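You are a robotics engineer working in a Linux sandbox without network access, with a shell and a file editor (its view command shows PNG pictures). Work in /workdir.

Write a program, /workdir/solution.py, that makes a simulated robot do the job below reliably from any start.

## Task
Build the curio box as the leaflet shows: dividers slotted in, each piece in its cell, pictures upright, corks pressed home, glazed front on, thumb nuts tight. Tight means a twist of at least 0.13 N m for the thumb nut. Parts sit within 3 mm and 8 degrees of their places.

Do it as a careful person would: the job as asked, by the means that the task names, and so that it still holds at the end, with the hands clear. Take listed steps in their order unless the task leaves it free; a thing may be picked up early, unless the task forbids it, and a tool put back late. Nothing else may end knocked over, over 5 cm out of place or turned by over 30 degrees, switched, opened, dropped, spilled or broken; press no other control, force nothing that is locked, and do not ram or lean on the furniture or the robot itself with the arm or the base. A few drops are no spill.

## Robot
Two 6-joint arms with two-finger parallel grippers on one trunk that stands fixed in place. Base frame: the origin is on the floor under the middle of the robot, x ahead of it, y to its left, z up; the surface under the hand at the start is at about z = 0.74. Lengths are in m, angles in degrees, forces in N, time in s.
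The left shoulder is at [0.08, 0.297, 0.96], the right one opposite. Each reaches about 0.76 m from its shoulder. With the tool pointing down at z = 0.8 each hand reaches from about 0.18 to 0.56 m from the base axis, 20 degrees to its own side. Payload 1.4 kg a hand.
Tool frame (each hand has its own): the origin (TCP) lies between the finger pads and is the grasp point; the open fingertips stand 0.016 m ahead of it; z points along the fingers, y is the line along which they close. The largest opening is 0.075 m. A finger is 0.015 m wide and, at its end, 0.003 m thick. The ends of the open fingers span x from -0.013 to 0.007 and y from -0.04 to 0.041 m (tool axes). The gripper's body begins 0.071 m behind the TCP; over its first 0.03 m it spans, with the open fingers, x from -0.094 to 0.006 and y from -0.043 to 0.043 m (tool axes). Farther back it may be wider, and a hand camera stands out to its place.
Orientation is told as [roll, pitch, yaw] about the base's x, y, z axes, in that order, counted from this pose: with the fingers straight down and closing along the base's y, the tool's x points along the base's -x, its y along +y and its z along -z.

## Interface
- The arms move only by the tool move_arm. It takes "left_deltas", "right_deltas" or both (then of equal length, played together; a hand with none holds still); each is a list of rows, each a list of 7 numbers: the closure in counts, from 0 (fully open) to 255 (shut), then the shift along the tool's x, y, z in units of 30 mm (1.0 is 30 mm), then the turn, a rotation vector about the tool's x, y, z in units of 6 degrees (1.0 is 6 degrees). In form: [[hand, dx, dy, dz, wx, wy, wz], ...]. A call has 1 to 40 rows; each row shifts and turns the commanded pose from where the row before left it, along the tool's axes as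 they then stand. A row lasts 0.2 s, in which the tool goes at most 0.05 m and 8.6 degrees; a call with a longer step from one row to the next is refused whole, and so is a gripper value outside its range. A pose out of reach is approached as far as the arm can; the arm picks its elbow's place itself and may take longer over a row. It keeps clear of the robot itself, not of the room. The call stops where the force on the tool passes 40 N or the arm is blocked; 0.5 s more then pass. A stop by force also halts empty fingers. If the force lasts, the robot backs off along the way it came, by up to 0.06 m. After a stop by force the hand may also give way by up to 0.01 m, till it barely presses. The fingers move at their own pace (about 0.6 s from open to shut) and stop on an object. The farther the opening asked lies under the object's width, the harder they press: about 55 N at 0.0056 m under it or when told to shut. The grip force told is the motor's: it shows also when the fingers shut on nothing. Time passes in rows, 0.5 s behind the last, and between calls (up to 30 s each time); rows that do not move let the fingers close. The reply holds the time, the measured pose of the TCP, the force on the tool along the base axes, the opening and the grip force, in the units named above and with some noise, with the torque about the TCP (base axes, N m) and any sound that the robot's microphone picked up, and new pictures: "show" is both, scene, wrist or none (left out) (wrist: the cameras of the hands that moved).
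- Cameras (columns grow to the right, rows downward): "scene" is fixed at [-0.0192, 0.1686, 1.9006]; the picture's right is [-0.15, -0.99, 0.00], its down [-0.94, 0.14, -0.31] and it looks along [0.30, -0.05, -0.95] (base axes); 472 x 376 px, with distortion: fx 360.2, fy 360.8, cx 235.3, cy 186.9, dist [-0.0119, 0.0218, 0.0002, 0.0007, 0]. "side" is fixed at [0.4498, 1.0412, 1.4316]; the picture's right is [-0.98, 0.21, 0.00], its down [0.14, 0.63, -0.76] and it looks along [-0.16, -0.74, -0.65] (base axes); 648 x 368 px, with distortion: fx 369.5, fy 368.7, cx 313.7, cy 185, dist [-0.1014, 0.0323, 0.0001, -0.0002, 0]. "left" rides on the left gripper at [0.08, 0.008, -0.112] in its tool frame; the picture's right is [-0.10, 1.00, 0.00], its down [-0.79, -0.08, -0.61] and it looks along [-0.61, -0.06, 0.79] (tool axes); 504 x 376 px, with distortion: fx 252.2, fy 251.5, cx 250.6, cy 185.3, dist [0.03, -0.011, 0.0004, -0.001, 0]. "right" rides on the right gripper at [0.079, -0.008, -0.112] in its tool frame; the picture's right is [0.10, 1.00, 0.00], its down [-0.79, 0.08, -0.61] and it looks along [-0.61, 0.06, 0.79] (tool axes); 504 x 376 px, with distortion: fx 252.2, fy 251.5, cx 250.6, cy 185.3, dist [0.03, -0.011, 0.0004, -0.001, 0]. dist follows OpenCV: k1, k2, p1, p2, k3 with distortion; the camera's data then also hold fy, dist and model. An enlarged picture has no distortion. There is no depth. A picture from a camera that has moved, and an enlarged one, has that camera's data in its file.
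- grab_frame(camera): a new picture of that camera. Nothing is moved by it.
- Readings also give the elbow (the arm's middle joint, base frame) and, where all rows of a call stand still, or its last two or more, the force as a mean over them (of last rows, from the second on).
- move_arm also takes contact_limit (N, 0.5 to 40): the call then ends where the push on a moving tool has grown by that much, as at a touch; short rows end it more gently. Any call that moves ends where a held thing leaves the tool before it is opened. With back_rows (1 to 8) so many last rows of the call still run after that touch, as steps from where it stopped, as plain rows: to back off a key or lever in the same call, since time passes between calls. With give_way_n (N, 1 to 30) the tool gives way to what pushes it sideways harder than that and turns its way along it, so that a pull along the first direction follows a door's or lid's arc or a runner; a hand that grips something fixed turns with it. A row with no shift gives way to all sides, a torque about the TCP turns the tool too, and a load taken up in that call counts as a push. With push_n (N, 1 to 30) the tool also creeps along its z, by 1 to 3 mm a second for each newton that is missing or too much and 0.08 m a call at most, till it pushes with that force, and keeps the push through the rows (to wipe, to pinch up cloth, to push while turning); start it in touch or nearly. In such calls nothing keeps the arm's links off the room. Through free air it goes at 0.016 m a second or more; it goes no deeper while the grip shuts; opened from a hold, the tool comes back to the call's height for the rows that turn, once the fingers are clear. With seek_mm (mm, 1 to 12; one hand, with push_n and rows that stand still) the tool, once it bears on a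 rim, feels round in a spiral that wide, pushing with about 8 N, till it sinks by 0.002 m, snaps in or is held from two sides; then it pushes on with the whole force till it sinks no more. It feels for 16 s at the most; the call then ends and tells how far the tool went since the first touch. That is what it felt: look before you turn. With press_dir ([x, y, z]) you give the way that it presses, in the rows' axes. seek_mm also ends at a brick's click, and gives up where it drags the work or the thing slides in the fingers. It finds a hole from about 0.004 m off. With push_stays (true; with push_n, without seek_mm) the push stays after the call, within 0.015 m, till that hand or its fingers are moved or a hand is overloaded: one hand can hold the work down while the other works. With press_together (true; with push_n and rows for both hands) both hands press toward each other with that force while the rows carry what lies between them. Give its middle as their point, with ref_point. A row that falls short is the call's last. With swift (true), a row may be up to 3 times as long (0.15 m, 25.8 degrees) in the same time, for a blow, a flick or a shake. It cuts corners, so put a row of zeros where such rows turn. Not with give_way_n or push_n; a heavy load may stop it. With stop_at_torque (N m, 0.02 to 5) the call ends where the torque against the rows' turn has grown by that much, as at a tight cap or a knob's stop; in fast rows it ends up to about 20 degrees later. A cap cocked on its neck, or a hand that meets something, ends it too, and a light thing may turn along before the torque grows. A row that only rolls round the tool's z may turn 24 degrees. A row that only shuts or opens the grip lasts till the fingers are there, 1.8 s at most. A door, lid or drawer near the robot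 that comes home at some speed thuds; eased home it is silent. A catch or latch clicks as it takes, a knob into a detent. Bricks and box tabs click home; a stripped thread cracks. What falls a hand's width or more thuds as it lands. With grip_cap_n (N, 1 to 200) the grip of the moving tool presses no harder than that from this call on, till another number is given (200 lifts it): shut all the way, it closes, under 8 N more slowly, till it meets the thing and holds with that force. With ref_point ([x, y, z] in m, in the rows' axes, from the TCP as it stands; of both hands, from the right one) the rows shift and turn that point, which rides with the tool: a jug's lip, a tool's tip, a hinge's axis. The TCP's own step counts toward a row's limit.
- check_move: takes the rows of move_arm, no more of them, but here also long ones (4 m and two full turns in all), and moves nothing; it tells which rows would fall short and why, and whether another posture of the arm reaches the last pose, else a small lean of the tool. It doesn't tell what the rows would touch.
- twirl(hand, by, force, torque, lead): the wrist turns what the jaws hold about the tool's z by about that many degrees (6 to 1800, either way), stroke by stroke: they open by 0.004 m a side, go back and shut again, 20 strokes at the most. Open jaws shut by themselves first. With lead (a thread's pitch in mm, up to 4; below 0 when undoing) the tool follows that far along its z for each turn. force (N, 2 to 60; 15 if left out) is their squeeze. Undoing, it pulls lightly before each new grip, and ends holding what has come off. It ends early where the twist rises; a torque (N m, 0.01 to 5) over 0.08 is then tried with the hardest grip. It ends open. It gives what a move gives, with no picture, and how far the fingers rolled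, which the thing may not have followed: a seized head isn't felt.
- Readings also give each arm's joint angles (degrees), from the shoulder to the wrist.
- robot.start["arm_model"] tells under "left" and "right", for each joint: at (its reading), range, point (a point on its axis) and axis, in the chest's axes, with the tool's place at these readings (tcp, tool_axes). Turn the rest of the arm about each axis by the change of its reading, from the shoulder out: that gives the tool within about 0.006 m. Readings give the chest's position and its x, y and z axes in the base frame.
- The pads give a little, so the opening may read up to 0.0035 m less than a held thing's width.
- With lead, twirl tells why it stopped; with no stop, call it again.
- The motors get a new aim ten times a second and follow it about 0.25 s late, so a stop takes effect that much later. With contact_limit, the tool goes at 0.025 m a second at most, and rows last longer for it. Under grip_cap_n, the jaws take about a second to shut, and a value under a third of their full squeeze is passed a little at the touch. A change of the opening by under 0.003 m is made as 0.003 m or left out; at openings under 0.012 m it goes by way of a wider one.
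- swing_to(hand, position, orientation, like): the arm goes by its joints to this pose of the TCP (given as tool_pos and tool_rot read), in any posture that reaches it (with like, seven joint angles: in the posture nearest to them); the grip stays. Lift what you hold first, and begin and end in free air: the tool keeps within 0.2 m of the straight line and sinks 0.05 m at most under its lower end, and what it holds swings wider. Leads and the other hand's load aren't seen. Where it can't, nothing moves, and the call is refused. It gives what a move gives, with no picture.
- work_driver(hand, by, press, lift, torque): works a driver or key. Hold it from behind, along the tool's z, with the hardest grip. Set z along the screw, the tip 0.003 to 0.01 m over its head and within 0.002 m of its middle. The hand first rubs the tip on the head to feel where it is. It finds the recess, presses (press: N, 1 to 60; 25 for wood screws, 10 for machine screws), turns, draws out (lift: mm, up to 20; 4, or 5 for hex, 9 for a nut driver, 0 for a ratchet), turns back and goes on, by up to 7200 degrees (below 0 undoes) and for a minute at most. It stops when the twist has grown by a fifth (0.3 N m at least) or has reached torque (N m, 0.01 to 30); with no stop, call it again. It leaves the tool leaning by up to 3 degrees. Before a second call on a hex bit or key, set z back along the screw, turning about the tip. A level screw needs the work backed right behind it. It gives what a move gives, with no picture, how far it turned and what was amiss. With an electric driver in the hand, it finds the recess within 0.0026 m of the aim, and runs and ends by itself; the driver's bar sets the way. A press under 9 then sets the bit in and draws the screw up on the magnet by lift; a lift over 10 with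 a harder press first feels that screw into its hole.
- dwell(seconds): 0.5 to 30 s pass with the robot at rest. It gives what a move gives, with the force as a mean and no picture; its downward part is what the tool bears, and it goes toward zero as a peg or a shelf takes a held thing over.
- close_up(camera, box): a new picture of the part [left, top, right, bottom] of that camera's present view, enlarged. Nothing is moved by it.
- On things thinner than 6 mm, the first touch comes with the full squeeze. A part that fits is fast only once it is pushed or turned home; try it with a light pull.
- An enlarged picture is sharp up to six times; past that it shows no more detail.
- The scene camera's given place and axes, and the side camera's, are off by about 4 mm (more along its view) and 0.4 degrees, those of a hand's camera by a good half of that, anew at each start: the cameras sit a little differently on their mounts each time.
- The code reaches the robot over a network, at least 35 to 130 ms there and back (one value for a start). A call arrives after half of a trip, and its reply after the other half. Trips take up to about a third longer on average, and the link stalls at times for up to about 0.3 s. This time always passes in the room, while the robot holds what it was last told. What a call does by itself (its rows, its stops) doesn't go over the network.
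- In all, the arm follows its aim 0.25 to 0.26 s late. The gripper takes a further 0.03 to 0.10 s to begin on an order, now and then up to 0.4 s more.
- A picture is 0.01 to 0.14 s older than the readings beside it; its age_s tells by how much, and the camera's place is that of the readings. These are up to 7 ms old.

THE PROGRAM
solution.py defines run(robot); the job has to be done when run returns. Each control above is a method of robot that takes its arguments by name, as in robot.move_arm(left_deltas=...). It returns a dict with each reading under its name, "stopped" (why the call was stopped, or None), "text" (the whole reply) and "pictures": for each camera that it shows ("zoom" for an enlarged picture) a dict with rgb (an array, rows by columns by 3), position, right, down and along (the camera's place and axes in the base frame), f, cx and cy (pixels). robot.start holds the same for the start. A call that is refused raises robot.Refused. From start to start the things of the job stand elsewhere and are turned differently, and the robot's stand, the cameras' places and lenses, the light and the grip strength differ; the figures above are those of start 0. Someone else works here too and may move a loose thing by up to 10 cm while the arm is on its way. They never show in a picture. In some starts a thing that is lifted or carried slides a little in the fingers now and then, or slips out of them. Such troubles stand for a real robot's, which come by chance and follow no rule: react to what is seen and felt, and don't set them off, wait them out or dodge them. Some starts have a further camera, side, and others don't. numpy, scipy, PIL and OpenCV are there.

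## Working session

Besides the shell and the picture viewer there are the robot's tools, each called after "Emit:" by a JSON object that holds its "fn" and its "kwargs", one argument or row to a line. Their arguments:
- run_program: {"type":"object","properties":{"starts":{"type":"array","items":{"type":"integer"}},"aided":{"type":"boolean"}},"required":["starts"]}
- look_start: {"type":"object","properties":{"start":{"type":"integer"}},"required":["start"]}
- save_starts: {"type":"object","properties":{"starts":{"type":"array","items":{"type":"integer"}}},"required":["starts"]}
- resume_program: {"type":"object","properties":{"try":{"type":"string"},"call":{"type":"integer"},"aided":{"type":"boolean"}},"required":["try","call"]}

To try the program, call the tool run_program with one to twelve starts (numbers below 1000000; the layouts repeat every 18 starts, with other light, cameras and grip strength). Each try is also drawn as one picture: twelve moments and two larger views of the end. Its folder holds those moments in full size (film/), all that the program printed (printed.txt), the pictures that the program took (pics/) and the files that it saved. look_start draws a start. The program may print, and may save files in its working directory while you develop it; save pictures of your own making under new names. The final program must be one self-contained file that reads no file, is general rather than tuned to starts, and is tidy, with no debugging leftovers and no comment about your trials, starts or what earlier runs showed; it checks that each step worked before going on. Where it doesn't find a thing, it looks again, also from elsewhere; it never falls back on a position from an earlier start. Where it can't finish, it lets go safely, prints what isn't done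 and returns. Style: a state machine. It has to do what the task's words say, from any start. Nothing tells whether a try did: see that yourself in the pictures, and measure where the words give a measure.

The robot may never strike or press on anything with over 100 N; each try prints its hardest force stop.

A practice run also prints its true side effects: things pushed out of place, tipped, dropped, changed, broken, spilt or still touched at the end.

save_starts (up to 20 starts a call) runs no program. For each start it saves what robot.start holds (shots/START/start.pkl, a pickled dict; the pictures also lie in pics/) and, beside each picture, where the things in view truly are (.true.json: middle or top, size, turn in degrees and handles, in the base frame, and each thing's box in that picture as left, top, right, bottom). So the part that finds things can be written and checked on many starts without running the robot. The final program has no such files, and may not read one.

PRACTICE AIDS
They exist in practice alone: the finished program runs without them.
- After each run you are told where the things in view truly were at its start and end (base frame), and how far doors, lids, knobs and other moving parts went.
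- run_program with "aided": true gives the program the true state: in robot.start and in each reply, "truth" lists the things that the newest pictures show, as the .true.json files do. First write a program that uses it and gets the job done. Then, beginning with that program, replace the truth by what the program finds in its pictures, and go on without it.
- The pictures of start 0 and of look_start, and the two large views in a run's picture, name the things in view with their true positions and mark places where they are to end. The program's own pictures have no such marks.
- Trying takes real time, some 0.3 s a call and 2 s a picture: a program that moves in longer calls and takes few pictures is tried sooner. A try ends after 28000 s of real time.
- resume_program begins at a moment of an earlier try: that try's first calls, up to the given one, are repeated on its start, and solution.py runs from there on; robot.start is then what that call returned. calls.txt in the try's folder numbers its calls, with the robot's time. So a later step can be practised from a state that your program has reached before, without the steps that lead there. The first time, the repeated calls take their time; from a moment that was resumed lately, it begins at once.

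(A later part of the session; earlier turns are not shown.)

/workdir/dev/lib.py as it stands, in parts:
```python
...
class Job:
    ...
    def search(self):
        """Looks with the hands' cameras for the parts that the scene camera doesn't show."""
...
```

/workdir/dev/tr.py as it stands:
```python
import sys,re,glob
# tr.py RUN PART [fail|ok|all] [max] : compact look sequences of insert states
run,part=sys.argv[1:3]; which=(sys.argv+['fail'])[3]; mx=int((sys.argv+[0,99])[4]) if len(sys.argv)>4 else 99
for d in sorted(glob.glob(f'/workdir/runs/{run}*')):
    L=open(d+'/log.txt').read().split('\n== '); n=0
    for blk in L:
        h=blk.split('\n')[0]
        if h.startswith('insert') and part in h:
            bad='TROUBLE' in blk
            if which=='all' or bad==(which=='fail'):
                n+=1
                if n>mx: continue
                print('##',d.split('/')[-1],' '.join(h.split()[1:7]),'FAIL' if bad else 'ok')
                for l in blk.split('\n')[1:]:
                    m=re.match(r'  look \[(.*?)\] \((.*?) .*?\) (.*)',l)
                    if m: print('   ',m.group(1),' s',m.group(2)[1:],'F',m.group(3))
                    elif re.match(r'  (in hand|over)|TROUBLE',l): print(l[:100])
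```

```bash
cd /workdir; sed -n 76,112p src/p3*.py; python3 - <<'EOF'
import re,glob,numpy as np
np.set_printoptions(precision=1,suppress=True,linewidth=200)
for run in ('039','042','043'):
    ok=bad=0; F=[]
    for d in sorted(glob.glob(f'/workdir/runs/{run}*')):
        for blk in open(d+'/log.txt').read().split('\n== '):
            if blk.startswith('insert') and 'divider' in blk.split('\n')[0]:
                L=[[float(x) for x in m.replace('|','').split()] for m in re.findall(r'look \[(.*?)\]',blk)]
                if "doesn't go in" in blk: bad+=1
                elif 'TROUBLE' not in blk and L:
                    ok+=1; L=np.array(L)
                    if 'short' in blk.split('\n')[0]: F+=list(L[(L[:,2]<28)&(L[:,2]>5)])
    F=np.array(F); print(run,ok,bad,'inside: x',np.percentile(F[:,0],[2,16,50,84,98]),'y',np.percentile(F[:,1],[2,16,50,84,98]),'yaw',np.percentile(F[:,5],[2,16,50,84,98]))
EOF
ls runs/043_start35/k | head -20 | tr '\n' ' '
```

```text
def divider_model(length, slots, half, top, side):
    """A board with slots at these x through its lower (0) or upper (1) half."""
    ends = [-length / 2, *(x + d for x in slots for d in (-1.75, 1.75)), length / 2]
    return ([Box((a, -1.5, 0), (b, 1.5, 35), top, side, 3 * MM) for a, b in zip(ends[::2], ends[1::2])]
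            + [slab(3.5, 3, 17.5 * (1 - half), 17.5 * (2 - half), top, side, (x, 0), 20 * MM) for x in slots])


def block_hull(xs, ys, zs, step=12 * MM):
    return Hull(list(itertools.product(xs, ys, zs)), step=step)


PALM = block_hull((-97, 9), (-48, 48), (-101, -64))
WRIST = block_hull((-90, -10), (-35, 35), (-200, -101))
CAMERA = block_hull((68, 106), (-24, 24), (-142, -102), step=8 * MM)
CASE = case_model()
RACK = [slab(305, 96, 0, 14, (190, 155, 115), (135, 115, 82), step=5 * MM)]
LONG_DIVIDER = divider_model(258, (-64, 0, 64), 1, (100, 160, 148), (55, 108, 100))
SHORT_DIVIDER = divider_model(130, (0,), 0, (240, 225, 192), (165, 147, 118))
RACK_SLOTS = [(258, (0, 34)), (130, (-80, 0)), (130, (80, 0)), (130, (0, -34))]
FULL_RACK = RACK + [slab(length, 3, 5, 40, like[0].top, like[0].side, middle)
                    for (length, middle), like in zip(RACK_SLOTS, [LONG_DIVIDER] + 3 * [SHORT_DIVIDER])]
GLASS = [Round(0, 0, 14, 0, 0.9, PAPER, SHADE, foot=13.45, count=0), Round(0, 0, 14, 0.9, 15.95, PAPER, MAT, count=40),
         Round(0, 0, 10.8, 15.95, 18.45, PAPER, SHADE, foot=14, count=40),
         Round(0, 0, 10.8, 18.45, 23, PAPER, MAT, count=40), Round(0, 0, 9.25, 23, 23.02, SHADE, SHADE, count=40)]
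CORK = [Round(0, 0, 11.5, 6.4, 16, (218, 170, 113), (115, 90, 58), count=48), Round(0, 0, 9, 0, 6.4, SHADE, SHADE, count=0)]
NUT = [Round(0, 0, 9.9, 4, 13, BRASS, dim(BRASS, 0.6), count=48), Round(0, 0, 2.75, 13, 13.02, (60, 35, 10), SHADE),
       Round(0, 0, 6.3, 0, 4, SHADE, SHADE, count=0)]
FRONT = (fence((285, 157), (250, 123), 0, 6, DARK, dim(DARK, 0.8)) + [slab(14, 123, 0, 6, DARK, dim(DARK, 0.8))]
         + [Round(0, 0, 9.8, 15, 27, BRASS, dim(BRASS, 0.7), count=32), Round(0, 0, 5, 6, 15, BRASS, dim(BRASS), count=0)]
         + [Round(x, y, 3.05, 6, 6.05, (10, 10, 10), SHADE, count=12) for x, y in STUDS])
FRONT_PANE = [slab(285, 157, 0, 6, DARK, DARK), Round(0, 0, 10, 6, 27, BRASS, BRASS)]
PLATE = (on_table(0, 0), [block_hull((-120, 168), (-445, 445), (100, 123))])
TABLE = (on_table(0, 0), [Box((-500, -1500, -30), (1500, 1500, 0), MAT, MAT)])
LEAFLET = [Hull([(x, y, z) for y in (-210, 210) for x, z in ((0, 0), (152, 264), (160, 0), (155, 264))],
                (206, 198, 186), 8 * MM)]
039 32 4 inside: x [-2.6 -0.3  0.1  0.3  4. ] y [-0.6 -0.4 -0.1  0.4  1. ] yaw [-0.3  0.   0.1  0.2  0.3]
042 7 1 inside: x [0.  0.1 0.2 0.4 0.5] y [-0.4 -0.4 -0.1 -0.   0. ] yaw [-0.1 -0.1  0.   0.1  0.2]
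043 50 35 inside: x [-0.3 -0.1  0.1  0.8  3. ] y [-1.2 -0.6 -0.1  0.3  0.7] yaw [-0.2 -0.1  0.1  0.3  0.6]
0093_large.jpg 0093_large.pkl 0155_large.jpg 0155_large.pkl 0200_large.jpg 0200_large.pkl 0257_large.jpg 0257_large.pkl 0315_large.jpg 0315_large.pkl 0371_large.jpg 0371_large.pkl 0434_large.jpg 0434_large.pkl 0484_large.jpg 0484_large.pkl 0950_hover.jpg 0950_hover.pkl 0951_close.jpg 0951_close.pkl 
```

```bash
cd /workdir; grep -n "call 148" -A26 runs/043_start35/log.txt | cut -c1-120 | grep -v TEXT | head -30; ls runs/043_start35/pics | wc -l; ls runs/043_start35/pics | grep zoom.png | sed -n 12,32p | tr '\n' ' '; sed -n 148,190p runs/043_start35/calls.txt | cut -c1-60 | tr '\n' ';'
```

```text
119:== insert short divider call 148 t 180 cpu 18 mem 257
120-  over [-0.0 -0.1 0.3 | 0.0 -0.0 -0.0] (0.89 726)
121-helper 19 0.84
122-  large 0.67 106 [-0.4 -0.1 0.3 | -0.0 -0.0 -0.0]
123-    kept k/0155_large
124-  look [1.2 -1.0 79.4 | -0.2 -0.2 0.4] (0.88 775) [0.0 0.3 0.3]
125-  large 0.63 113 [-0.1 0.0 0.2 | -0.0 -0.0 -0.0]
126-  look [-2.8 1.0 46.6 | -0.4 3.1 0.1] (0.87 728) [-0.1 -0.6 0.2]
127-  large 0.70 163 [-0.1 0.1 -0.1 | -0.2 -0.0 -0.0]
128-  look [-1.5 -0.5 43.6 | -0.6 3.2 0.3] (0.86 706) [1.0 -0.4 0.7]
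129-  large 0.68 159 [-0.0 0.0 -0.1 | -0.2 -0.0 -0.0]
130-  look [0.3 0.5 34.3 | -0.1 3.0 0.2] (0.86 679) [-4.6 -4.8 0.6]
131-  large 0.72 158 [0.3 -0.0 -0.2 | -0.1 -0.0 -0.0]
132-  look [0.5 -1.3 33.4 | 0.2 2.7 -0.3] (0.85 675) [-5.1 -7.2 2.0]
133-  large 0.75 158 [-0.1 0.0 -0.0 | 0.0 -0.0 -0.0]
134-  look [-1.8 -1.3 33.3 | 0.3 2.9 -0.0] (0.86 674) [1.3 1.4 2.6]
135-  large 0.75 161 [-0.2 0.1 0.1 | -0.1 -0.1 -0.0]
136-  look [-3.3 -1.2 33.3 | -0.0 3.0 -0.3] (0.85 667) [-4.6 -5.8 0.8]
137-  large 0.76 160 [-0.1 0.0 0.1 | -0.0 -0.1 -0.0]
138-  look [-3.3 -1.4 33.5 | -0.2 2.8 -0.4] (0.85 662) [-4.5 -6.0 1.2]
139-  large 0.72 162 [-0.1 0.0 0.2 | 0.0 -0.3 -0.0]
140-  look [-3.7 -1.4 33.6 | -0.1 2.8 -0.4] (0.86 660) [-4.1 -5.5 1.2]
141-TROUBLE short divider it doesn't go in
142-== recover short divider call 188 t 215 cpu 23 mem 257
143-find_case 0.83 0.73 [-1.2 0.2 0.0 | -0.0 0.0 -0.0] [-0.2 0.1 0.0 | -0.0 0.0 -0.0]
144-== insert short divider call 193 t 229 cpu 24 mem 257
145-  over [-0.0 -0.9 0.1 | 0.1 0.0 0.0] (0.89 730)
1210
016_zoom.png 017_zoom.png 018_zoom.png 019_zoom.png 020_zoom.png 1023_zoom.png 1024_zoom.png 1049_zoom.png 1050_zoom.png 1074_zoom.png 1077_zoom.png 1078_zoom.png 1079_zoom.png 1080_zoom.png 1081_zoom.png 1082_zoom.png 1083_zoom.png 1084_zoom.png 1085_zoom.png 1086_zoom.png 1087_zoom.png 148 180.1 s grab_frame;149 183.7 s move_arm;150 183.8 s grab_frame;151 185.1 s move_arm;152 190.3 s move_arm;153 190.4 s grab_frame;154 190.7 s grab_frame;155 191.0 s close_up;156 192.1 s move_arm;157 194.2 s move_arm;158 194.3 s grab_frame;159 194.5 s grab_frame;160 194.9 s close_up;161 196.9 s move_arm;162 197.0 s grab_frame;163 197.3 s grab_frame;164 197.7 s close_up;165 198.9 s move_arm;166 199.1 s grab_frame;167 199.3 s grab_frame;168 199.6 s close_up;169 201.3 s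 move_arm;170 201.4 s grab_frame;171 201.7 s grab_frame;172 202.0 s close_up;173 204.5 s move_arm;174 204.6 s grab_frame;175 204.9 s grab_frame;176 205.2 s close_up;177 207.7 s move_arm;178 207.8 s grab_frame;179 208.1 s grab_frame;180 208.4 s close_up;181 211.4 s move_arm;182 211.6 s grab_frame;183 212.0 s grab_frame;184 212.3 s close_up;185 215.4 s move_arm;186 215.5 s grab_frame;187 215.7 s grab_frame;188 216.0 s close_up;189 221.4 s move_arm;190 222.4 s move_arm;
```

```bash
cd /workdir; python3 - <<'EOF'
import glob,cv2,numpy as np,json,os
fs=sorted(glob.glob('runs/043_start35/pics/*_zoom.png'),key=lambda f:int(os.path.basename(f).split('_')[0]))
print([os.path.basename(f)[:4] for f in fs[12:45]])
n=[int(os.path.basename(f).split('_')[0]) for f in fs]
sel=[f for f,k in zip(fs,n) if 150<k<215]; print(sel)
EOF
```

```text
['017_', '018_', '019_', '020_', '110_', '116_', '120_', '125_', '129_', '133_', '137_', '142_', '146_', '150_', '178_', '183_', '187_', '191_', '196_', '200_', '204_', '209_', '213_', '219_', '227_', '232_', '236_', '240_', '245_', '249_', '253_', '257_', '261_']
['runs/043_start35/pics/178_zoom.png', 'runs/043_start35/pics/183_zoom.png', 'runs/043_start35/pics/187_zoom.png', 'runs/043_start35/pics/191_zoom.png', 'runs/043_start35/pics/196_zoom.png', 'runs/043_start35/pics/200_zoom.png', 'runs/043_start35/pics/204_zoom.png', 'runs/043_start35/pics/209_zoom.png', 'runs/043_start35/pics/213_zoom.png']
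```

```bash
cd /workdir; python3 - <<'EOF'
import cv2,numpy as np
ims=[cv2.imread(f'runs/043_start35/pics/{n}_zoom.png') for n in (191,196,204,213)]
print(ims[0].shape)
ims=[cv2.resize(i,(760,567),interpolation=cv2.INTER_CUBIC) for i in ims]
cv2.imwrite('v/a.png',np.vstack([np.hstack(ims[:2]),np.hstack(ims[2:])]))
EOF
```

```text
(376, 504, 3)
```

View /workdir/v/a.png

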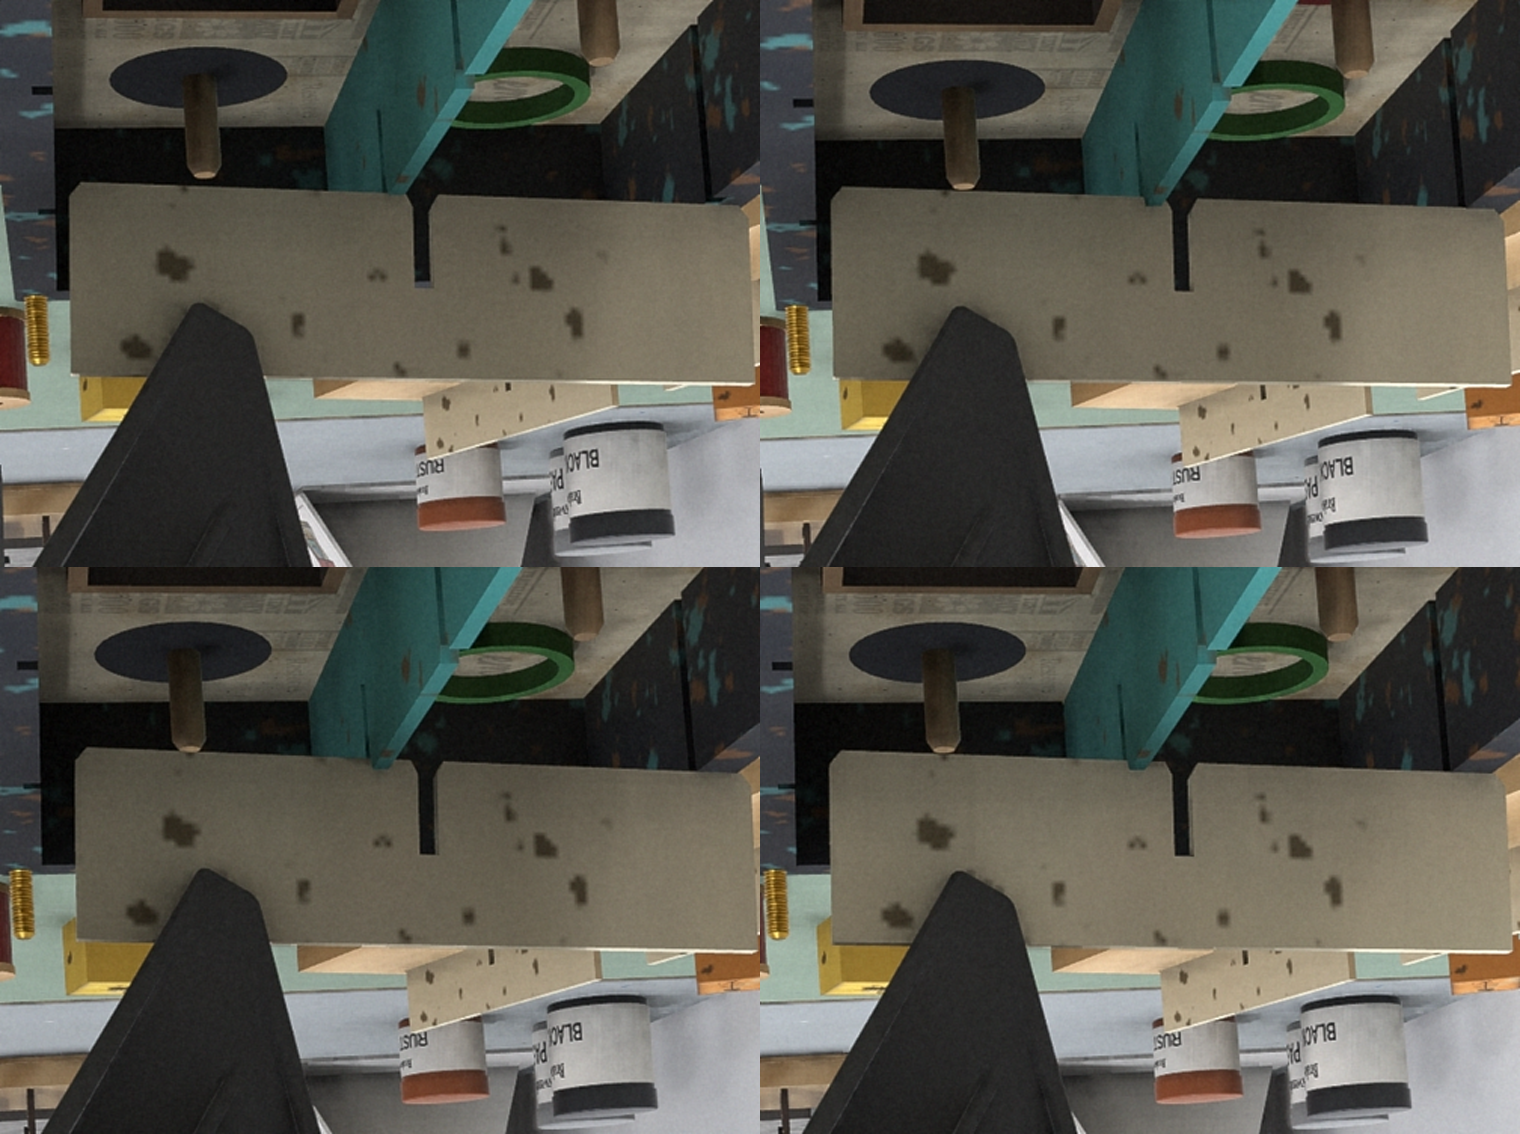

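```bash
cd /workdir; ls runs/043_start35/pics | grep -E "^(19[0-9]|20[0-4])_.*png" | tr '\n' ' '; python3 - <<'EOF'
import cv2,numpy as np
ims=[cv2.imread(f'runs/043_start35/pics/{n}.png') for n in ('189_right','194_right')]
ims=[cv2.resize(i[0:300,130:380],None,fx=3,fy=3,interpolation=cv2.INTER_CUBIC) for i in ims]
cv2.imwrite('v/a.png',np.hstack(ims))
EOF
```

```text
190_left.png 191_zoom.png 194_right.png 195_left.png 196_zoom.png 198_right.png 199_left.png 200_zoom.png 202_right.png 203_left.png 204_zoom.png 
```

View /workdir/v/a.png

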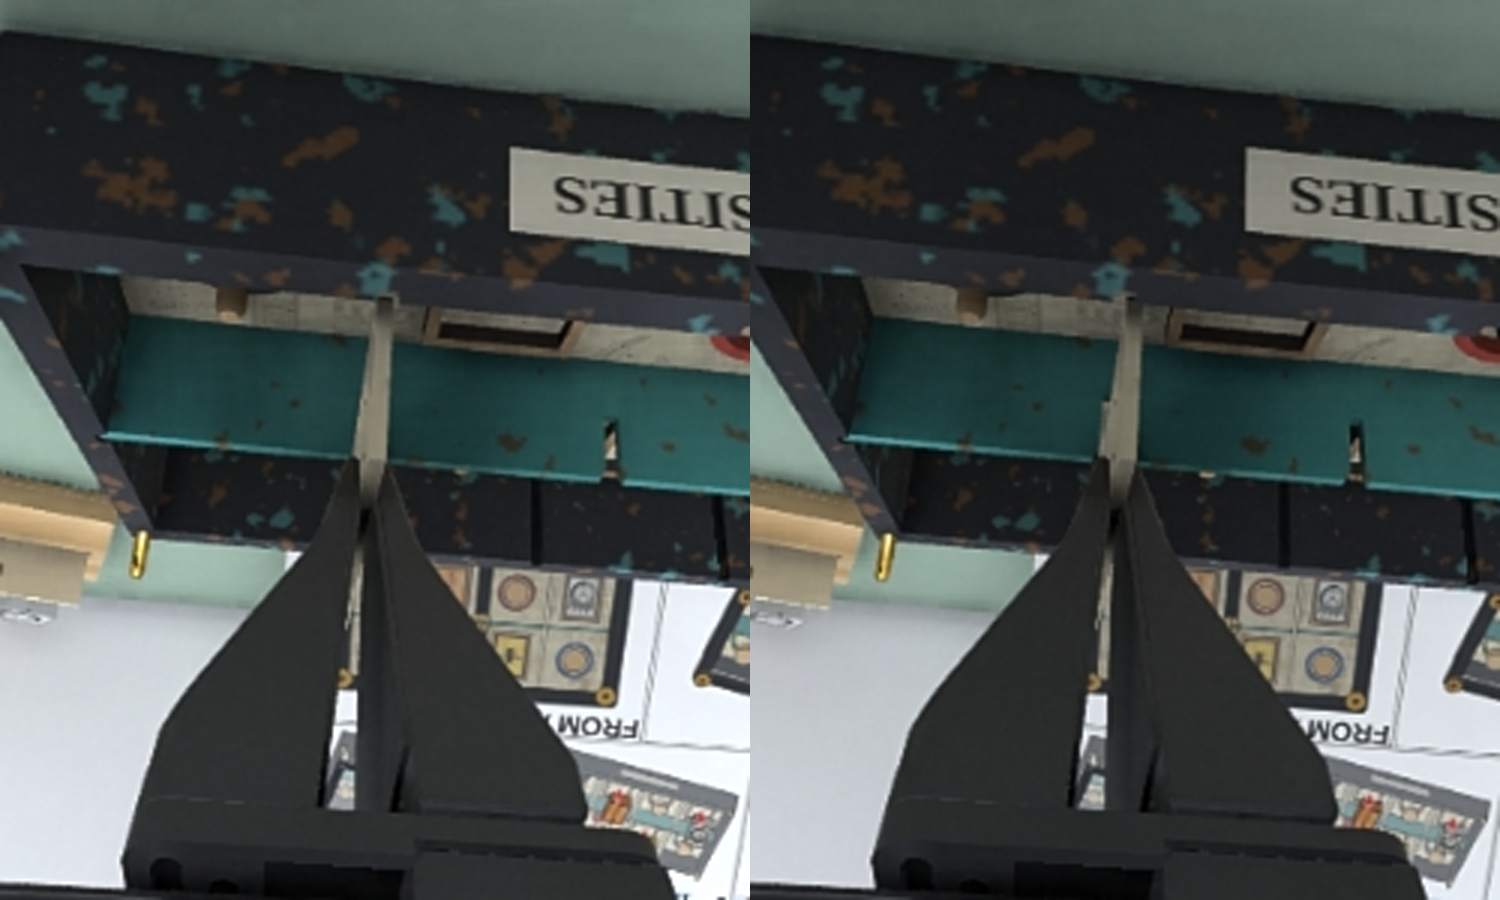

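```bash
cd /workdir; cat > dev/t72.py <<'EOF'
import re,glob,sys,numpy as np
for run in sys.argv[1:]:
    for d in sorted(glob.glob(f'/workdir/runs/{run}*')):
        n=0
        for blk in open(d+'/log.txt').read().split('\n== '):
            if blk.startswith('insert short'):
                L=np.array([[float(x) for x in m.replace('|','').split()] for m in re.findall(r'look \[(.*?)\]',blk)])
                if len(L)<3: continue
                bad="doesn't go in" in blk; n+=1
                if n>4: continue
                e=np.sign(L[1,4]); k=np.argmax(L[:,2]<38.5); out=[]
                for x,y,z,rx,ry,rz in L[k:]:
                    out.append(f'x{e*x:.1f} y{e*y+1.13*rz:.1f}/{e*y-1.13*rz:.1f} z{z-1.13*e*ry-36:.0f}/{z+1.13*e*ry-36:.1f}')
                    if z+1.13*e*ry<33.5: break
                print(d[-11:].replace('_start','/'),'FAIL' if bad else 'ok  ',' > '.join(out[:4]),len(out))
EOF
python3 dev/t72.py 039 043
```

```text
/039/1 ok   x0.1 y0.2/0.2 z-4/2.8 > x0.2 y-0.4/-0.4 z-6/-4.9 2
/039/1 ok   x-0.8 y0.5/0.5 z-5/2.0 > x0.2 y-0.2/0.0 z-6/-5.2 2
/039/1 ok   x-1.6 y-0.3/-0.1 z-3/4.9 > x0.2 y-0.1/0.5 z-3/-0.9 > x0.3 y0.1/-0.1 z-4/-5.1 3
039/12 ok   x-0.9 y-0.2/0.0 z-3/3.3 > x5.2 y-0.2/-0.2 z-7/-8.1 2
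039/12 ok   x-2.1 y0.1/-0.5 z-4/2.9 > x0.8 y0.0/-0.2 z-7/-6.6 2
039/12 ok   x-0.4 y0.5/0.5 z-2/5.5 > x-2.1 y-0.7/-0.3 z7/14.0 > x0.4 y-1.0/-0.8 z3/9.8 > x0.4 y-0.8/-0.8 z-1/5.9 6
039/12 ok   x-0.9 y-0.1/-0.3 z-3/3.4 > x0.9 y-0.1/-0.3 z-6/-6.9 2
039/14 ok   x0.2 y-0.1/0.1 z-4/3.9 > x0.2 y-0.5/-0.3 z-3/-1.2 > x0.2 y-0.4/-0.4 z-9/-8.8 3
039/14 ok   x-0.1 y-0.1/0.5 z-6/0.5 > x0.2 y-0.5/-0.5 z-4/-2.1 > x0.1 y-0.1/-0.3 z-13/-11.2 3
039/14 ok   x-2.9 y1.0/0.6 z-3/4.0 > x-2.6 y1.4/0.4 z-1/0.6 > x-0.3 y0.3/-0.1 z-10/-8.6 3
039/16 FAIL x0.1 y0.0/-0.2 z-4/3.0 > x0.7 y-2.6/-2.2 z-2/0.3 > x0.9 y-3.2/-1.8 z-2/-0.2 > x0.9 y-3.1/-0.7 z-2/-0.1 6
039/16 ok   x-0.8 y-0.4/-0.6 z-4/3.6 > x0.6 y-0.5/-0.9 z-5/-3.6 2
039/16 ok   x-1.3 y-0.3/-0.1 z-2/4.4 > x0.3 y-0.6/0.6 z-1/0.2 > x0.4 y-0.4/-0.4 z-6/-6.2 3
039/16 ok   x-1.4 y-0.5/-0.1 z-4/4.0 > x1.8 y-2.0/-1.4 z-4/-4.6 2
/039/3 ok   x-0.9 y-0.8/-1.8 z-2/5.1 > x2.7 y-0.5/-0.9 z-3/-3.2 2
/039/3 ok   x-1.3 y-0.6/-0.4 z-3/4.6 > x0.3 y-0.4/-0.4 z-7/-4.7 2
/039/3 ok   x-3.8 y-0.3/1.3 z-5/4.4 > x-3.6 y-0.3/1.3 z-3/0.6 > x-3.7 y0.6/-0.6 z-6/-4.7 3
/039/3 ok   x-1.2 y0.1/-0.1 z-4/3.6 > x0.7 y-0.3/-0.5 z-13/-13.4 2
/039/5 ok   x-1.4 y-0.3/0.3 z-4/4.2 > x0.8 y-0.4/1.0 z-2/-0.6 > x0.4 y-1.1/-0.1 z-8/-7.4 3
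/039/5 ok   x-0.0 y-0.2/-0.6 z-5/2.4 > x0.3 y-0.4/-0.2 z-6/-4.9 2
/039/5 ok   x-1.8 y-0.2/0.0 z-5/2.3 > x0.5 y-0.6/0.8 z-2/-0.8 > x0.3 y-0.3/0.1 z-5/-4.5 3
/039/7 ok   x-1.9 y0.1/-0.5 z-6/1.9 > x0.2 y-0.2/0.0 z-3/-1.3 > x0.1 y-0.3/-0.1 z-5/-5.7 3
/039/7 ok   x-0.8 y0.1/-0.5 z-2/5.0 > x0.9 y-0.3/-0.1 z-6/-6.4 2
/039/7 ok   x1.2 y1.9/-0.1 z37/36.0 > x-1.2 y1.9/0.1 z3/8.9 > x-1.3 y0.3/0.7 z7/13.7 > x-3.4 y-1.1/-1.3 z4/12.1 6
/039/7 FAIL x-0.7 y0.3/0.3 z-5/1.9 > x3.2 y-2.6/-2.2 z-1/0.5 > x1.2 y-2.7/-2.3 z-2/0.4 > x0.1 y-2.4/-1.0 z-2/0.3 6
/039/9 ok   x-1.5 y-1.3/-1.9 z-2/5.7 > x-0.6 y-0.4/-0.6 z-10/-3.5 2
/039/9 ok   x-1.2 y0.5/0.9 z-4/3.4 > x0.2 y-0.3/-0.3 z-6/-4.9 2
/039/9 ok   x-2.3 y0.5/0.5 z-4/2.8 > x-2.2 y1.5/0.3 z-5/-0.5 > x0.2 y-0.3/0.1 z-10/-9.8 3
043/18 ok   x-1.7 y-0.4/-0.4 z-5/3.1 > x0.6 y-0.1/0.1 z-11/-7.2 2
043/18 ok   x-0.7 y0.1/-0.3 z-4/2.8 > x-0.3 y0.0/0.0 z-14/-9.9 2
043/18 ok   x-2.8 y-2.0/-2.2 z-2/5.3 > x0.3 y0.7/0.5 z3/9.7 > x-1.2 y-1.8/-1.4 z-0/6.7 > x-0.6 y-0.0/0.2 z5/12.2 7
043/19 ok   x-0.6 y0.2/-0.4 z-5/1.2 > x0.1 y-0.4/-0.4 z-9/-5.6 2
043/19 ok   x-1.6 y-0.0/0.0 z-4/3.7 > x-0.0 y-0.4/-0.4 z-9/-3.7 2
043/19 ok   x-1.9 y-0.3/-0.7 z-3/5.3 > x0.0 y-0.2/0.4 z-5/0.2 > x-0.0 y0.0/-0.2 z-8/-3.5 3
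043/20 ok   x-1.0 y-0.1/-0.1 z-4/3.8 > x0.1 y-0.6/-0.8 z-9/-3.7 2
043/20 ok   x-0.5 y-0.1/-0.3 z-4/2.6 > x-0.3 y0.1/0.3 z-16/-11.3 2
043/20 ok   x0.1 y-0.3/-0.9 z-3/3.9 > x0.3 y-0.5/-0.7 z-7/-1.3 > x0.0 y-0.3/-0.9 z-13/-8.8 3
043/20 ok   x-0.7 y-0.5/-0.9 z-4/3.5 > x0.1 y-0.5/-0.5 z-9/-4.0 2
043/21 FAIL x1.4 y3.1/2.9 z41/43.0 > x-3.7 y0.9/0.9 z8/14.7 > x0.8 y-0.0/-1.0 z4/10.6 > x-0.7 y-0.5/0.1 z3/10.1 13
043/21 ok   x-2.1 y-0.9/-0.7 z-2/5.9 > x-2.6 y-0.6/-0.2 z-5/2.6 > x-2.7 y-0.8/-0.6 z-8/-0.9 > x-3.0 y-0.7/-0.5 z-12/-6.8 4
043/21 ok   x-0.6 y-0.2/0.0 z-5/2.9 > x-0.2 y-0.6/0.0 z-7/-1.3 > x-0.2 y-0.6/-0.2 z-11/-6.8 3
043/21 ok   x-1.6 y-0.7/-0.5 z-2/6.2 > x0.1 y-0.2/0.2 z-6/-0.3 > x0.1 y-0.4/-0.8 z-9/-4.7 3
043/22 ok   x-0.8 y0.1/0.5 z-4/2.5 > x0.1 y-0.4/-0.2 z-6/-1.1 > x0.2 y-0.1/-0.3 z-11/-7.7 3
043/22 ok   x-0.5 y-0.1/0.3 z-4/2.8 > x0.6 y-0.1/0.1 z-10/-6.8 2
043/22 ok   x0.2 y-0.8/-1.2 z-5/2.4 > x0.4 y-0.7/-0.3 z-7/-2.1 > x0.2 y-0.6/-0.2 z-15/-13.1 3
043/23 FAIL x-1.1 y0.8/0.6 z-4/3.8 > x2.4 y-2.1/-0.9 z-5/0.4 > x0.7 y-2.0/-0.8 z-5/0.7 > x-0.7 y-1.9/-1.3 z-4/0.8 6
043/23 FAIL x-0.8 y-0.6/-0.4 z-4/3.1 > x0.8 y-2.3/-1.7 z-5/0.8 > x-1.0 y-2.3/-0.7 z-5/0.9 > x-1.1 y-1.9/-1.7 z-5/1.1 6
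043/23 FAIL x-0.8 y-0.5/-0.3 z-3/4.1 > x1.6 y-2.1/-1.5 z-5/0.6 > x-0.7 y-2.0/-1.6 z-5/1.1 > x0.1 y-2.1/-2.1 z-4/1.1 6
043/23 FAIL x-1.0 y0.3/0.9 z-3/4.0 > x0.9 y-2.5/-1.3 z-5/0.8 > x-0.7 y-2.8/-1.2 z-5/1.1 > x-0.7 y-1.9/-0.7 z-5/0.9 6
043/25 ok   x-1.6 y-0.1/0.1 z-3/3.8 > x-0.1 y-0.2/0.2 z-8/-1.2 > x0.0 y-0.3/-0.7 z-9/-5.8 3
043/25 ok   x-1.7 y-0.2/0.0 z-3/4.1 > x0.8 y0.2/0.4 z-11/-7.1 2
043/25 ok   x-1.3 y-0.8/0.2 z-2/5.5 > x-0.0 y-0.4/0.2 z-4/0.4 > x-0.1 y-0.4/-0.8 z-9/-6.1 3
043/25 ok   x-1.6 y-0.4/-0.4 z-3/3.6 > x-0.3 y0.6/1.0 z-5/-0.6 > x1.3 y0.4/1.0 z-10/-7.0 3
043/26 ok   x-0.1 y-0.1/0.3 z-5/2.0 > x0.0 y-0.3/-0.3 z-7/-0.7 > x-0.1 y-0.5/-0.9 z-13/-8.3 3
043/26 FAIL x-0.3 y0.5/0.5 z-3/3.6 > x1.1 y-1.2/-1.0 z-6/0.3 > x-0.2 y-0.8/-1.8 z-6/0.5 > x-1.9 y-1.1/-1.5 z-6/0.7 6
043/26 ok   x1.3 y-0.2/-0.2 z-7/-0.0 > x2.5 y-0.3/-0.5 z-6/-1.5 > x3.5 y0.1/-0.3 z-11/-7.8 3
043/26 ok   x-1.3 y-0.5/-0.3 z-4/3.2 > x-0.0 y-0.5/-0.1 z-10/-6.1 2
043/27 ok   x-0.3 y0.5/0.9 z-5/1.3 > x0.1 y-0.4/-0.6 z-7/-1.8 > x0.2 y-0.6/-1.0 z-14/-12.8 3
043/27 FAIL x-1.1 y-0.8/-0.6 z-3/3.8 > x-0.3 y-1.4/-1.0 z-5/0.7 > x-2.0 y-1.6/-1.0 z-6/0.8 > x-2.2 y-1.8/-0.8 z-5/0.8 6
043/27 ok   x-1.3 y-0.2/1.0 z-3/4.6 > x-0.1 y0.1/1.5 z-6/0.6 > x0.0 y-0.2/-0.4 z-10/-6.2 3
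043/27 FAIL x-1.2 y-0.4/-0.6 z-3/3.8 > x-1.0 y-1.1/-0.7 z-6/0.4 > x-3.1 y-0.8/-1.0 z-6/0.6 > x-3.1 y-0.8/-0.8 z-6/0.5 6
043/30 ok   x-0.0 y-0.3/-0.3 z-4/2.0 > x2.8 y-0.3/-0.3 z-10/-6.5 2
043/30 ok   x-0.2 y-0.3/-0.1 z-4/2.3 > x1.0 y-0.3/-0.3 z-11/-7.6 2
043/30 ok   x-0.4 y0.2/-0.0 z-4/2.6 > x0.2 y-0.3/0.3 z-5/0.9 > x0.1 y-0.1/-1.1 z-12/-7.5 3
043/30 FAIL x-0.2 y-0.6/-1.2 z-4/2.5 > x1.7 y-1.6/-1.4 z-5/0.2 > x1.8 y-1.0/-0.4 z-6/0.2 > x-0.3 y-0.6/0.0 z-6/0.3 6
043/34 FAIL x-2.0 y-0.4/0.0 z-3/4.6 > x-0.1 y-1.5/-1.1 z-6/0.3 > x-1.8 y-1.9/-0.1 z-6/0.6 > x-2.8 y-1.3/0.7 z-7/0.6 6
043/34 ok   x-0.5 y0.3/0.3 z-3/3.7 > x-0.1 y-0.6/-0.4 z-8/-3.2 2
043/34 ok   x-0.4 y-0.4/-0.2 z-5/2.1 > x-0.2 y-0.6/-0.4 z-9/-3.9 2
043/34 FAIL x-2.4 y-1.1/-0.7 z-2/5.0 > x-3.2 y-1.2/-0.2 z-6/0.9 > x-2.9 y-1.4/-0.0 z-6/0.5 > x-2.6 y-1.3/0.1 z-6/0.4 6
043/35 FAIL x0.3 y0.7/0.3 z-5/1.7 > x0.5 y-1.6/-1.0 z-6/0.5 > x-1.8 y-1.3/-1.3 z-6/0.6 > x-3.3 y-1.5/-0.9 z-6/0.7 6
043/35 FAIL x-0.3 y0.4/0.8 z-5/2.5 > x0.5 y-1.3/-0.7 z-6/0.6 > x-1.9 y-1.5/-1.5 z-6/0.8 > x-3.2 y-1.5/-1.3 z-6/0.8 6
043/35 ok   x0.1 y-0.5/-0.7 z-4/2.5 > x-0.0 y-0.4/-0.2 z-9/-4.6 2
043/35 ok   x-1.7 y-0.4/-0.4 z-3/4.1 > x0.8 y0.0/-0.0 z-11/-7.8 2
```

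```bash
cd /workdir; python3 dev/tr.py 043 nut fail 1 | cut -c1-90; python3 - <<'EOF'
import re,glob
for d in sorted(glob.glob('/workdir/runs/043*')):
    out=[]
    for blk in open(d+'/log.txt').read().split('\n== '):
        if blk.startswith('insert thumb'): out.append(('F' if 'TROUBLE' in blk else 'o')+str(blk.count('  look')))
        m=re.search(r'route .*?\((\S+) (\S+) (\S+) (\S+) .*\[(.*)\]',blk) if blk.startswith('choose') and 'nut' in blk[:30] else None
    print(d[-7:],' '.join(out))
EOF
```

```text
## 043_start19 thumb nut call 1196 t 1359 FAIL
  over [-0.5 1.2 0.7 | -0.1 0.0 -0.5] (0.64 522)
  in hand 0.72 [0.1 0.0 -0.0 | 0.0 -0.1 -0.0]
    -0.4 -0.7 70.9 | -0.3 0.4 -0.6  s .63 F [-2.7 -1.0 -0.4]
    2.6 -2.6 13.7 | 0.1 0.1 -0.4  s .56 F [-7.7 -1.4 0.9]
    0.3 0.1 4.9 | -0.0 -0.0 0.1  s .61 F [0.5 -0.5 0.9]
    0.5 0.3 4.1 | 0.0 -0.1 0.0  s .60 F [2.4 -0.5 5.1]
    1.2 1.6 4.3 | 0.3 -0.4 -0.2  s .59 F [6.3 1.6 1.6]
    1.2 2.6 3.8 | 0.4 -0.3 0.0  s .60 F [7.3 -0.2 2.2]
    1.9 3.2 4.1 | 0.6 -0.6 0.1  s .58 F [4.1 0.8 4.7]
TROUBLE thumb nut it doesn't go in
## 043_start20 thumb nut call 1443 t 1646 FAIL
  over [-1.4 -0.1 1.1 | -0.1 0.2 0.2] (0.62 330)
  in hand 0.71 [0.1 -0.0 -0.1 | -0.2 -0.3 0.1]
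    -2.8 -4.3 42.4 | 0.1 0.4 0.5  s .61 F [-1.4 0.5 -1.0]
    -1.9 -7.8 4.9 | -0.3 -0.4 0.0  s .48 F [-0.8 -1.7 7.6]
    -1.8 -4.2 4.7 | -0.6 -0.0 -0.1  s .48 F [-2.6 2.1 8.1]
    -2.0 -3.8 5.1 | -0.9 0.5 0.3  s .44 F [0.2 -2.1 8.4]
    0.7 0.2 5.0 | -0.0 -0.1 -0.0  s .47 F [-0.1 -2.1 8.5]
    1.8 2.5 4.8 | 0.5 -0.1 0.1  s .45 F [-0.6 0.0 6.8]
    1.6 3.6 5.3 | 0.7 -0.1 -0.0  s .45 F [-0.1 -1.6 8.4]
    2.0 3.2 5.1 | 0.6 -0.2 0.0  s .46 F [-0.6 -1.8 8.2]
    1.4 2.4 5.3 | 0.3 -0.3 -0.1  s .46 F [0.5 -2.0 7.7]
    1.6 2.0 5.1 | 0.3 -0.4 -0.1  s .46 F [-1.5 -0.7 10.8]
    1.8 1.7 5.2 | -0.1 -0.4 -0.4  s .49 F [-1.6 0.3 12.1]
    1.9 1.2 5.1 | -0.1 -0.4 -0.3  s .48 F [-1.6 -0.2 9.6]
    2.2 0.8 5.1 | -0.1 -0.5 -0.1  s .48 F [-1.3 0.9 11.5]
TROUBLE thumb nut it doesn't go in
## 043_start21 thumb nut call 1941 t 2166 FAIL
  over [-1.6 0.6 0.7 | 0.1 0.3 0.4] (0.66 493)
  in hand 0.79 [-0.0 0.0 -0.0 | -0.0 0.0 0.0]
    -3.1 2.0 63.8 | 0.7 0.3 0.5  s .66 F [-0.7 1.9 -1.5]
    -5.5 3.4 8.1 | -0.0 0.4 0.9  s .66 F [-4.4 6.4 -0.4]
    1.2 -0.1 3.7 | 0.0 -0.1 -0.1  s .64 F [0.1 -0.5 1.1]
    0.4 -0.8 5.5 | -0.2 0.1 0.0  s .67 F [-0.6 -0.2 0.3]
    0.7 0.2 5.3 | 0.2 -0.1 -0.1  s .65 F [-2.0 3.6 0.1]
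    -0.8 -0.3 5.4 | -0.3 -0.1 -0.1  s .66 F [-3.9 4.4 0.9]
    1.1 1.1 4.9 | -0.2 -0.2 -0.0  s .66 F [-0.3 -0.3 0.8]
    -0.3 -0.3 5.7 | -0.2 0.2 0.0  s .65 F [2.8 -4.4 0.4]
    -0.2 -0.2 3.8 | -0.2 0.2 -0.0  s .63 F [-0.9 -1.3 4.4]
    -0.1 -0.7 3.7 | -0.3 0.2 -0.1  s .65 F [0.8 -2.1 3.7]
    -0.1 -0.9 3.9 | -0.5 0.4 0.1  s .66 F [-0.7 1.8 4.6]
    -0.3 -1.4 3.8 | -0.2 0.1 -0.1  s .64 F [0.6 -2.3 2.6]
TROUBLE thumb nut it doesn't go in
## 043_start25 thumb nut call 2041 t 2268 FAIL
  over [-0.5 0.5 2.9 | 0.2 -0.1 0.1] (0.53 429)
  in hand 0.86 [-0.1 0.0 -0.1 | 0.1 0.0 -0.1]
    -3.0 1.4 58.2 | 0.1 0.1 -0.5  s .52 F [0.8 -0.3 -0.9]
    -4.4 2.4 3.9 | -0.7 -0.3 -0.3  s .62 F [0.8 -0.5 1.5]
    1.5 -1.1 4.2 | -0.1 0.1 0.3  s .60 F [0.2 -0.6 -0.1]
    0.6 -0.5 5.4 | 0.2 -0.2 -0.1  s .59 F [-0.4 -0.6 -0.1]
    -1.0 0.9 5.1 | 0.3 -0.0 -0.1  s .58 F [0.8 -1.3 0.1]
    0.1 0.9 4.9 | 0.0 -0.2 -0.0  s .60 F [0.6 -0.4 0.1]
    -0.3 -1.0 6.4 | -0.1 0.3 -0.1  s .59 F [0.0 -0.3 0.9]
    0.5 -0.9 5.3 | 0.0 -0.2 0.2  s .59 F [0.0 1.0 0.5]
    1.0 0.6 5.5 | -0.1 0.1 0.1  s .60 F [-1.9 3.0 2.0]
    0.8 0.2 4.0 | -0.1 0.1 -0.0  s .57 F [-1.3 -1.4 4.7]
    1.0 -0.1 4.1 | -0.2 0.0 0.1  s .52 F [-1.0 0.6 2.9]
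    1.5 -0.5 4.0 | -0.1 -0.3 0.0  s .58 F [1.7 -3.3 2.8]
    2.1 -1.0 4.1 | -0.0 -0.7 -0.2  s .55 F [0.2 -2.6 4.8]
TROUBLE thumb nut it doesn't go in
## 043_start26 thumb nut call 1366 t 1371 FAIL
  over [-1.1 -1.5 0.2 | -0.0 -0.2 -0.3] (0.62 210)
  in hand 0.75 [-0.2 -0.1 0.1 | -0.0 -0.2 0.0]
    0.0 5.2 69.0 | -0.5 0.4 -0.3  s .63 F [0.6 -0.3 0.1]
    -2.6 1.1 10.0 | -0.4 0.1 -0.4  s .57 F [1.3 -0.9 1.0]
    0.1 0.7 4.7 | 0.2 -0.1 0.1  s .56 F [-5.6 4.8 0.8]
    -0.3 -0.3 5.6 | -0.0 0.1 -0.1  s .58 F [0.3 -0.8 0.6]
    -0.1 -2.1 3.3 | -0.1 0.1 0.1  s .62 F [2.8 -4.4 4.3]
    4.8 -0.8 3.0 | -0.8 -0.7 0.2  s .56 F [-3.6 1.8 2.2]
    4.7 -0.2 3.0 | -0.6 -0.7 0.2  s .58 F [1.3 -1.7 2.0]
    4.0 -0.9 3.3 | -0.2 -0.3 0.4  s .60 F [1.6 -1.9 3.8]
TROUBLE thumb nut it doesn't go in
## 043_start27 thumb nut call 1711 t 1968 FAIL
  over [-0.3 -0.1 -0.0 | 0.1 0.0 -0.3] (0.68 590)
  in hand 0.73 [0.0 -0.1 0.1 | -0.1 -0.3 0.0]
    2.4 -10.0 54.5 | -2.5 -0.8 -0.7  s .68 F [-1.4 0.8 -0.4]
    0.7 0.7 4.2 | 0.4 -0.8 -0.5  s .69 F [1.7 -3.5 3.4]
    -0.2 -2.4 4.2 | -0.3 0.0 -0.2  s .67 F [2.4 -4.0 0.9]
    0.3 0.8 4.4 | 0.1 -0.2 0.2  s .69 F [0.6 -2.1 0.0]
    -0.5 -0.2 3.5 | -0.2 0.2 0.1  s .69 F [3.7 -4.4 -0.7]
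    -0.2 0.5 3.6 | -0.0 0.1 0.0  s .70 F [6.9 -7.7 1.5]
    0.8 0.9 5.6 | 0.2 -0.1 0.1  s .69 F [-3.7 5.4 -1.0]
    -0.7 1.7 4.7 | 0.4 -0.1 -0.0  s .70 F [-1.1 1.1 -1.3]
    0.5 0.1 6.0 | -0.1 -0.2 -0.2  s .68 F [-2.4 3.8 0.8]
    0.9 -0.2 4.2 | -0.2 -0.2 -0.2  s .68 F [1.3 -2.2 3.2]
    1.6 -1.3 4.2 | -0.6 -0.2 -0.1  s .68 F [1.4 -2.7 1.9]
    2.4 -2.2 4.2 | -0.8 -0.1 0.1  s .68 F [2.4 -3.1 2.2]
    1.6 -2.4 4.3 | -1.0 -0.1 0.2  s .68 F [1.6 -2.6 2.8]
TROUBLE thumb nut it doesn't go in
start18 
start19 o10 F7 o11 F13 F16 F8 F16 o7 o11
start20 o5 o8 F13 F13 F13 F13 F13 F13 o14
start21 o11 o12 F12 F13 F7 o11 o9
start22 
start23 
start25 o8 o7 F13 F9 F7 F7 F13 F10 F9 F7 F9 F9 F7
start26 o6 F8 o8 o7 o5
start27 o8 o11 F13 o8 F13 F10 F13 F9 o9
start30 
start34 o7 o14
start35 
```

```bash
cd /workdir; python3 - <<'EOF'
import re,glob,numpy as np
for d in sorted(glob.glob('/workdir/runs/043*'))+sorted(glob.glob('/workdir/runs/033*')):
    B=open(d+'/log.txt').read().split('\n== '); n=0
    for i,blk in enumerate(B):
        if blk.startswith('insert thumb') and (('TROUBLE' not in blk) or n<1):
            n+='TROUBLE' in blk
            L=[[float(x) for x in m.replace('|','').split()] for m in re.findall(r'look \[(.*?)\]',blk)]
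            held=[m for b in B[:i] for m in re.findall(r'held (\S+) .*ideal \[(.*?) \|',b)][-1]
            nut=re.findall(r'nut (\S+) (\S+) (\S+) \[',B[i+1])[:2] if 'TROUBLE' not in blk else 'FAIL'
            print(d[-11:].replace('_start','/'),held,' '.join(f'{np.hypot(*l[:2]):.1f}/{l[2]:.1f}' for l in L[-5:]),[x[1] for x in nut] if nut!='FAIL' else nut)
EOF
```

```text
043/19 ('0.73', '0.3 0.7 1.7') 0.6/7.0 1.2/4.2 0.4/6.1 0.8/-0.2 0.9/-0.2 ['52.26', '51.21']
043/19 ('0.82', '-1.8 0.2 0.6') 0.3/4.9 0.6/4.1 2.0/4.3 2.9/3.8 3.7/4.1 FAIL
043/19 ('0.82', '-1.8 0.2 0.6') 1.5/3.5 0.9/5.5 0.5/3.2 0.7/-1.0 1.2/-0.5 ['52.48', '51.80']
043/19 ('0.92', '0.0 0.4 0.5') 0.7/6.2 0.1/6.9 0.7/5.4 1.9/0.8 1.2/1.1 ['51.90', '51.47']
043/19 ('0.94', '-0.7 0.3 0.3') 0.5/4.7 0.2/5.1 1.5/2.6 2.7/-1.7 2.7/-1.7 ['51.86', '51.64']
043/20 ('0.76', '-0.8 0.1 -0.6') 3.3/62.7 3.4/5.3 0.4/4.9 1.6/0.3 1.6/0.3 ['52.61', '52.07']
043/20 ('0.75', '-1.0 0.2 -1.3') 0.8/2.4 0.4/5.0 0.7/1.2 0.6/1.0 0.6/0.9 ['52.52', '52.10']
043/20 ('0.71', '-0.7 0.1 -0.6') 2.8/5.3 2.6/5.1 2.5/5.2 2.2/5.1 2.3/5.1 FAIL
043/20 ('0.71', '-0.7 0.1 -0.6') 3.7/4.7 4.2/4.3 6.9/2.4 11.1/-3.9 11.0/-3.9 ['53.27']
043/21 ('0.73', '-0.7 0.3 -0.3') 0.6/5.9 2.0/7.2 0.7/5.8 0.7/-1.1 0.7/-1.2 ['53.15', '52.63']
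043/21 ('0.80', '-1.3 0.2 -0.8') 1.0/5.7 0.4/7.1 0.6/2.8 0.7/-1.1 0.8/-1.1 ['51.95', '51.69']
043/21 ('0.66', '-2.2 0.1 -2.0') 0.4/5.7 0.3/3.8 0.7/3.7 0.9/3.9 1.4/3.8 FAIL
043/21 ('0.66', '-2.2 0.1 -2.0') 1.1/6.8 0.7/6.2 1.0/5.2 1.4/-0.6 1.3/-0.6 ['52.04', '50.85']
043/21 ('0.72', '-1.5 0.4 -2.5') 1.2/5.1 0.6/4.3 0.6/5.6 0.9/-1.3 0.9/-1.3 ['51.42', '51.49']
043/25 ('0.68', '-1.1 0.2 -0.0') 0.8/6.5 1.4/4.9 0.2/6.6 0.4/-1.2 0.4/-1.3 ['51.37', '50.69']
043/25 ('0.67', '0.8 -0.3 0.7') 1.8/5.6 0.4/5.3 1.1/2.7 1.1/-0.6 1.4/-0.1 ['51.70', '52.36']
043/25 ('0.79', '-0.1 0.0 0.2') 1.2/5.5 0.8/4.0 1.0/4.1 1.6/4.0 2.3/4.1 FAIL
043/26 ('0.78', '0.2 0.2 0.2') 1.4/4.4 0.6/4.7 0.4/5.6 0.7/-1.3 0.7/-1.4 ['51.39', '51.03']
043/26 ('0.77', '-0.0 0.4 0.2') 0.4/5.6 2.1/3.3 4.9/3.0 4.7/3.0 4.1/3.3 FAIL
043/26 ('0.77', '-0.0 0.4 0.2') 0.4/2.5 0.3/6.7 0.3/2.6 1.6/-0.8 1.7/-0.9 ['51.41', '52.31']
043/26 ('0.72', '0.6 0.2 -0.7') 0.9/5.5 0.9/4.8 0.3/5.2 1.1/0.2 1.1/0.1 ['52.52', '52.40']
043/26 ('0.73', '0.1 0.4 -0.6') 1.7/62.8 2.7/5.8 0.1/7.2 0.9/-1.0 0.9/-1.1 ['51.66', '51.20']
043/27 ('0.83', '-0.1 0.3 -0.8') 0.5/4.8 0.5/5.9 0.2/5.6 1.4/-0.1 1.4/-0.1 ['52.31', '52.03']
043/27 ('0.79', '0.9 0.2 0.4') 2.1/4.2 0.8/5.4 0.9/4.2 0.8/0.4 0.6/-0.8 ['52.04', '52.00']
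043/27 ('0.77', '-0.0 0.3 0.4') 0.5/6.0 0.9/4.2 2.1/4.2 3.3/4.2 2.9/4.3 FAIL
043/27 ('0.77', '-0.0 0.3 0.4') 0.5/4.8 1.3/1.7 0.2/5.5 1.1/0.1 1.1/-0.0 ['51.83', '52.18']
043/27 ('0.28', '-1.7 1.2 -3.2') 1.1/7.1 0.3/4.5 0.5/2.3 1.7/-1.4 1.7/-1.5 ['51.58', '51.95']
043/34 ('0.73', '0.7 0.4 0.7') 1.1/4.6 0.4/5.3 0.3/2.7 1.2/-0.8 1.1/-0.7 ['51.87', '51.49']
043/34 ('0.80', '-1.0 0.6 0.5') 2.8/3.0 4.4/2.9 5.6/3.4 8.1/0.3 8.1/0.3 ['52.64']
033/13 ('0.67', '-0.9 0.4 -1.6') 2.4/8.6 1.0/4.3 0.4/5.5 0.9/-0.3 0.9/-0.2 ['52.35', '52.22']
033/13 ('0.78', '-1.3 0.5 -0.5') 1.1/4.4 0.7/5.5 0.3/4.8 0.8/-1.5 0.8/-1.4 ['51.65', '50.95']
033/13 ('0.76', '-0.1 0.3 -1.2') 13.9/63.3 12.9/8.0 0.4/5.4 0.6/-1.1 0.5/-1.2 ['51.65']
```

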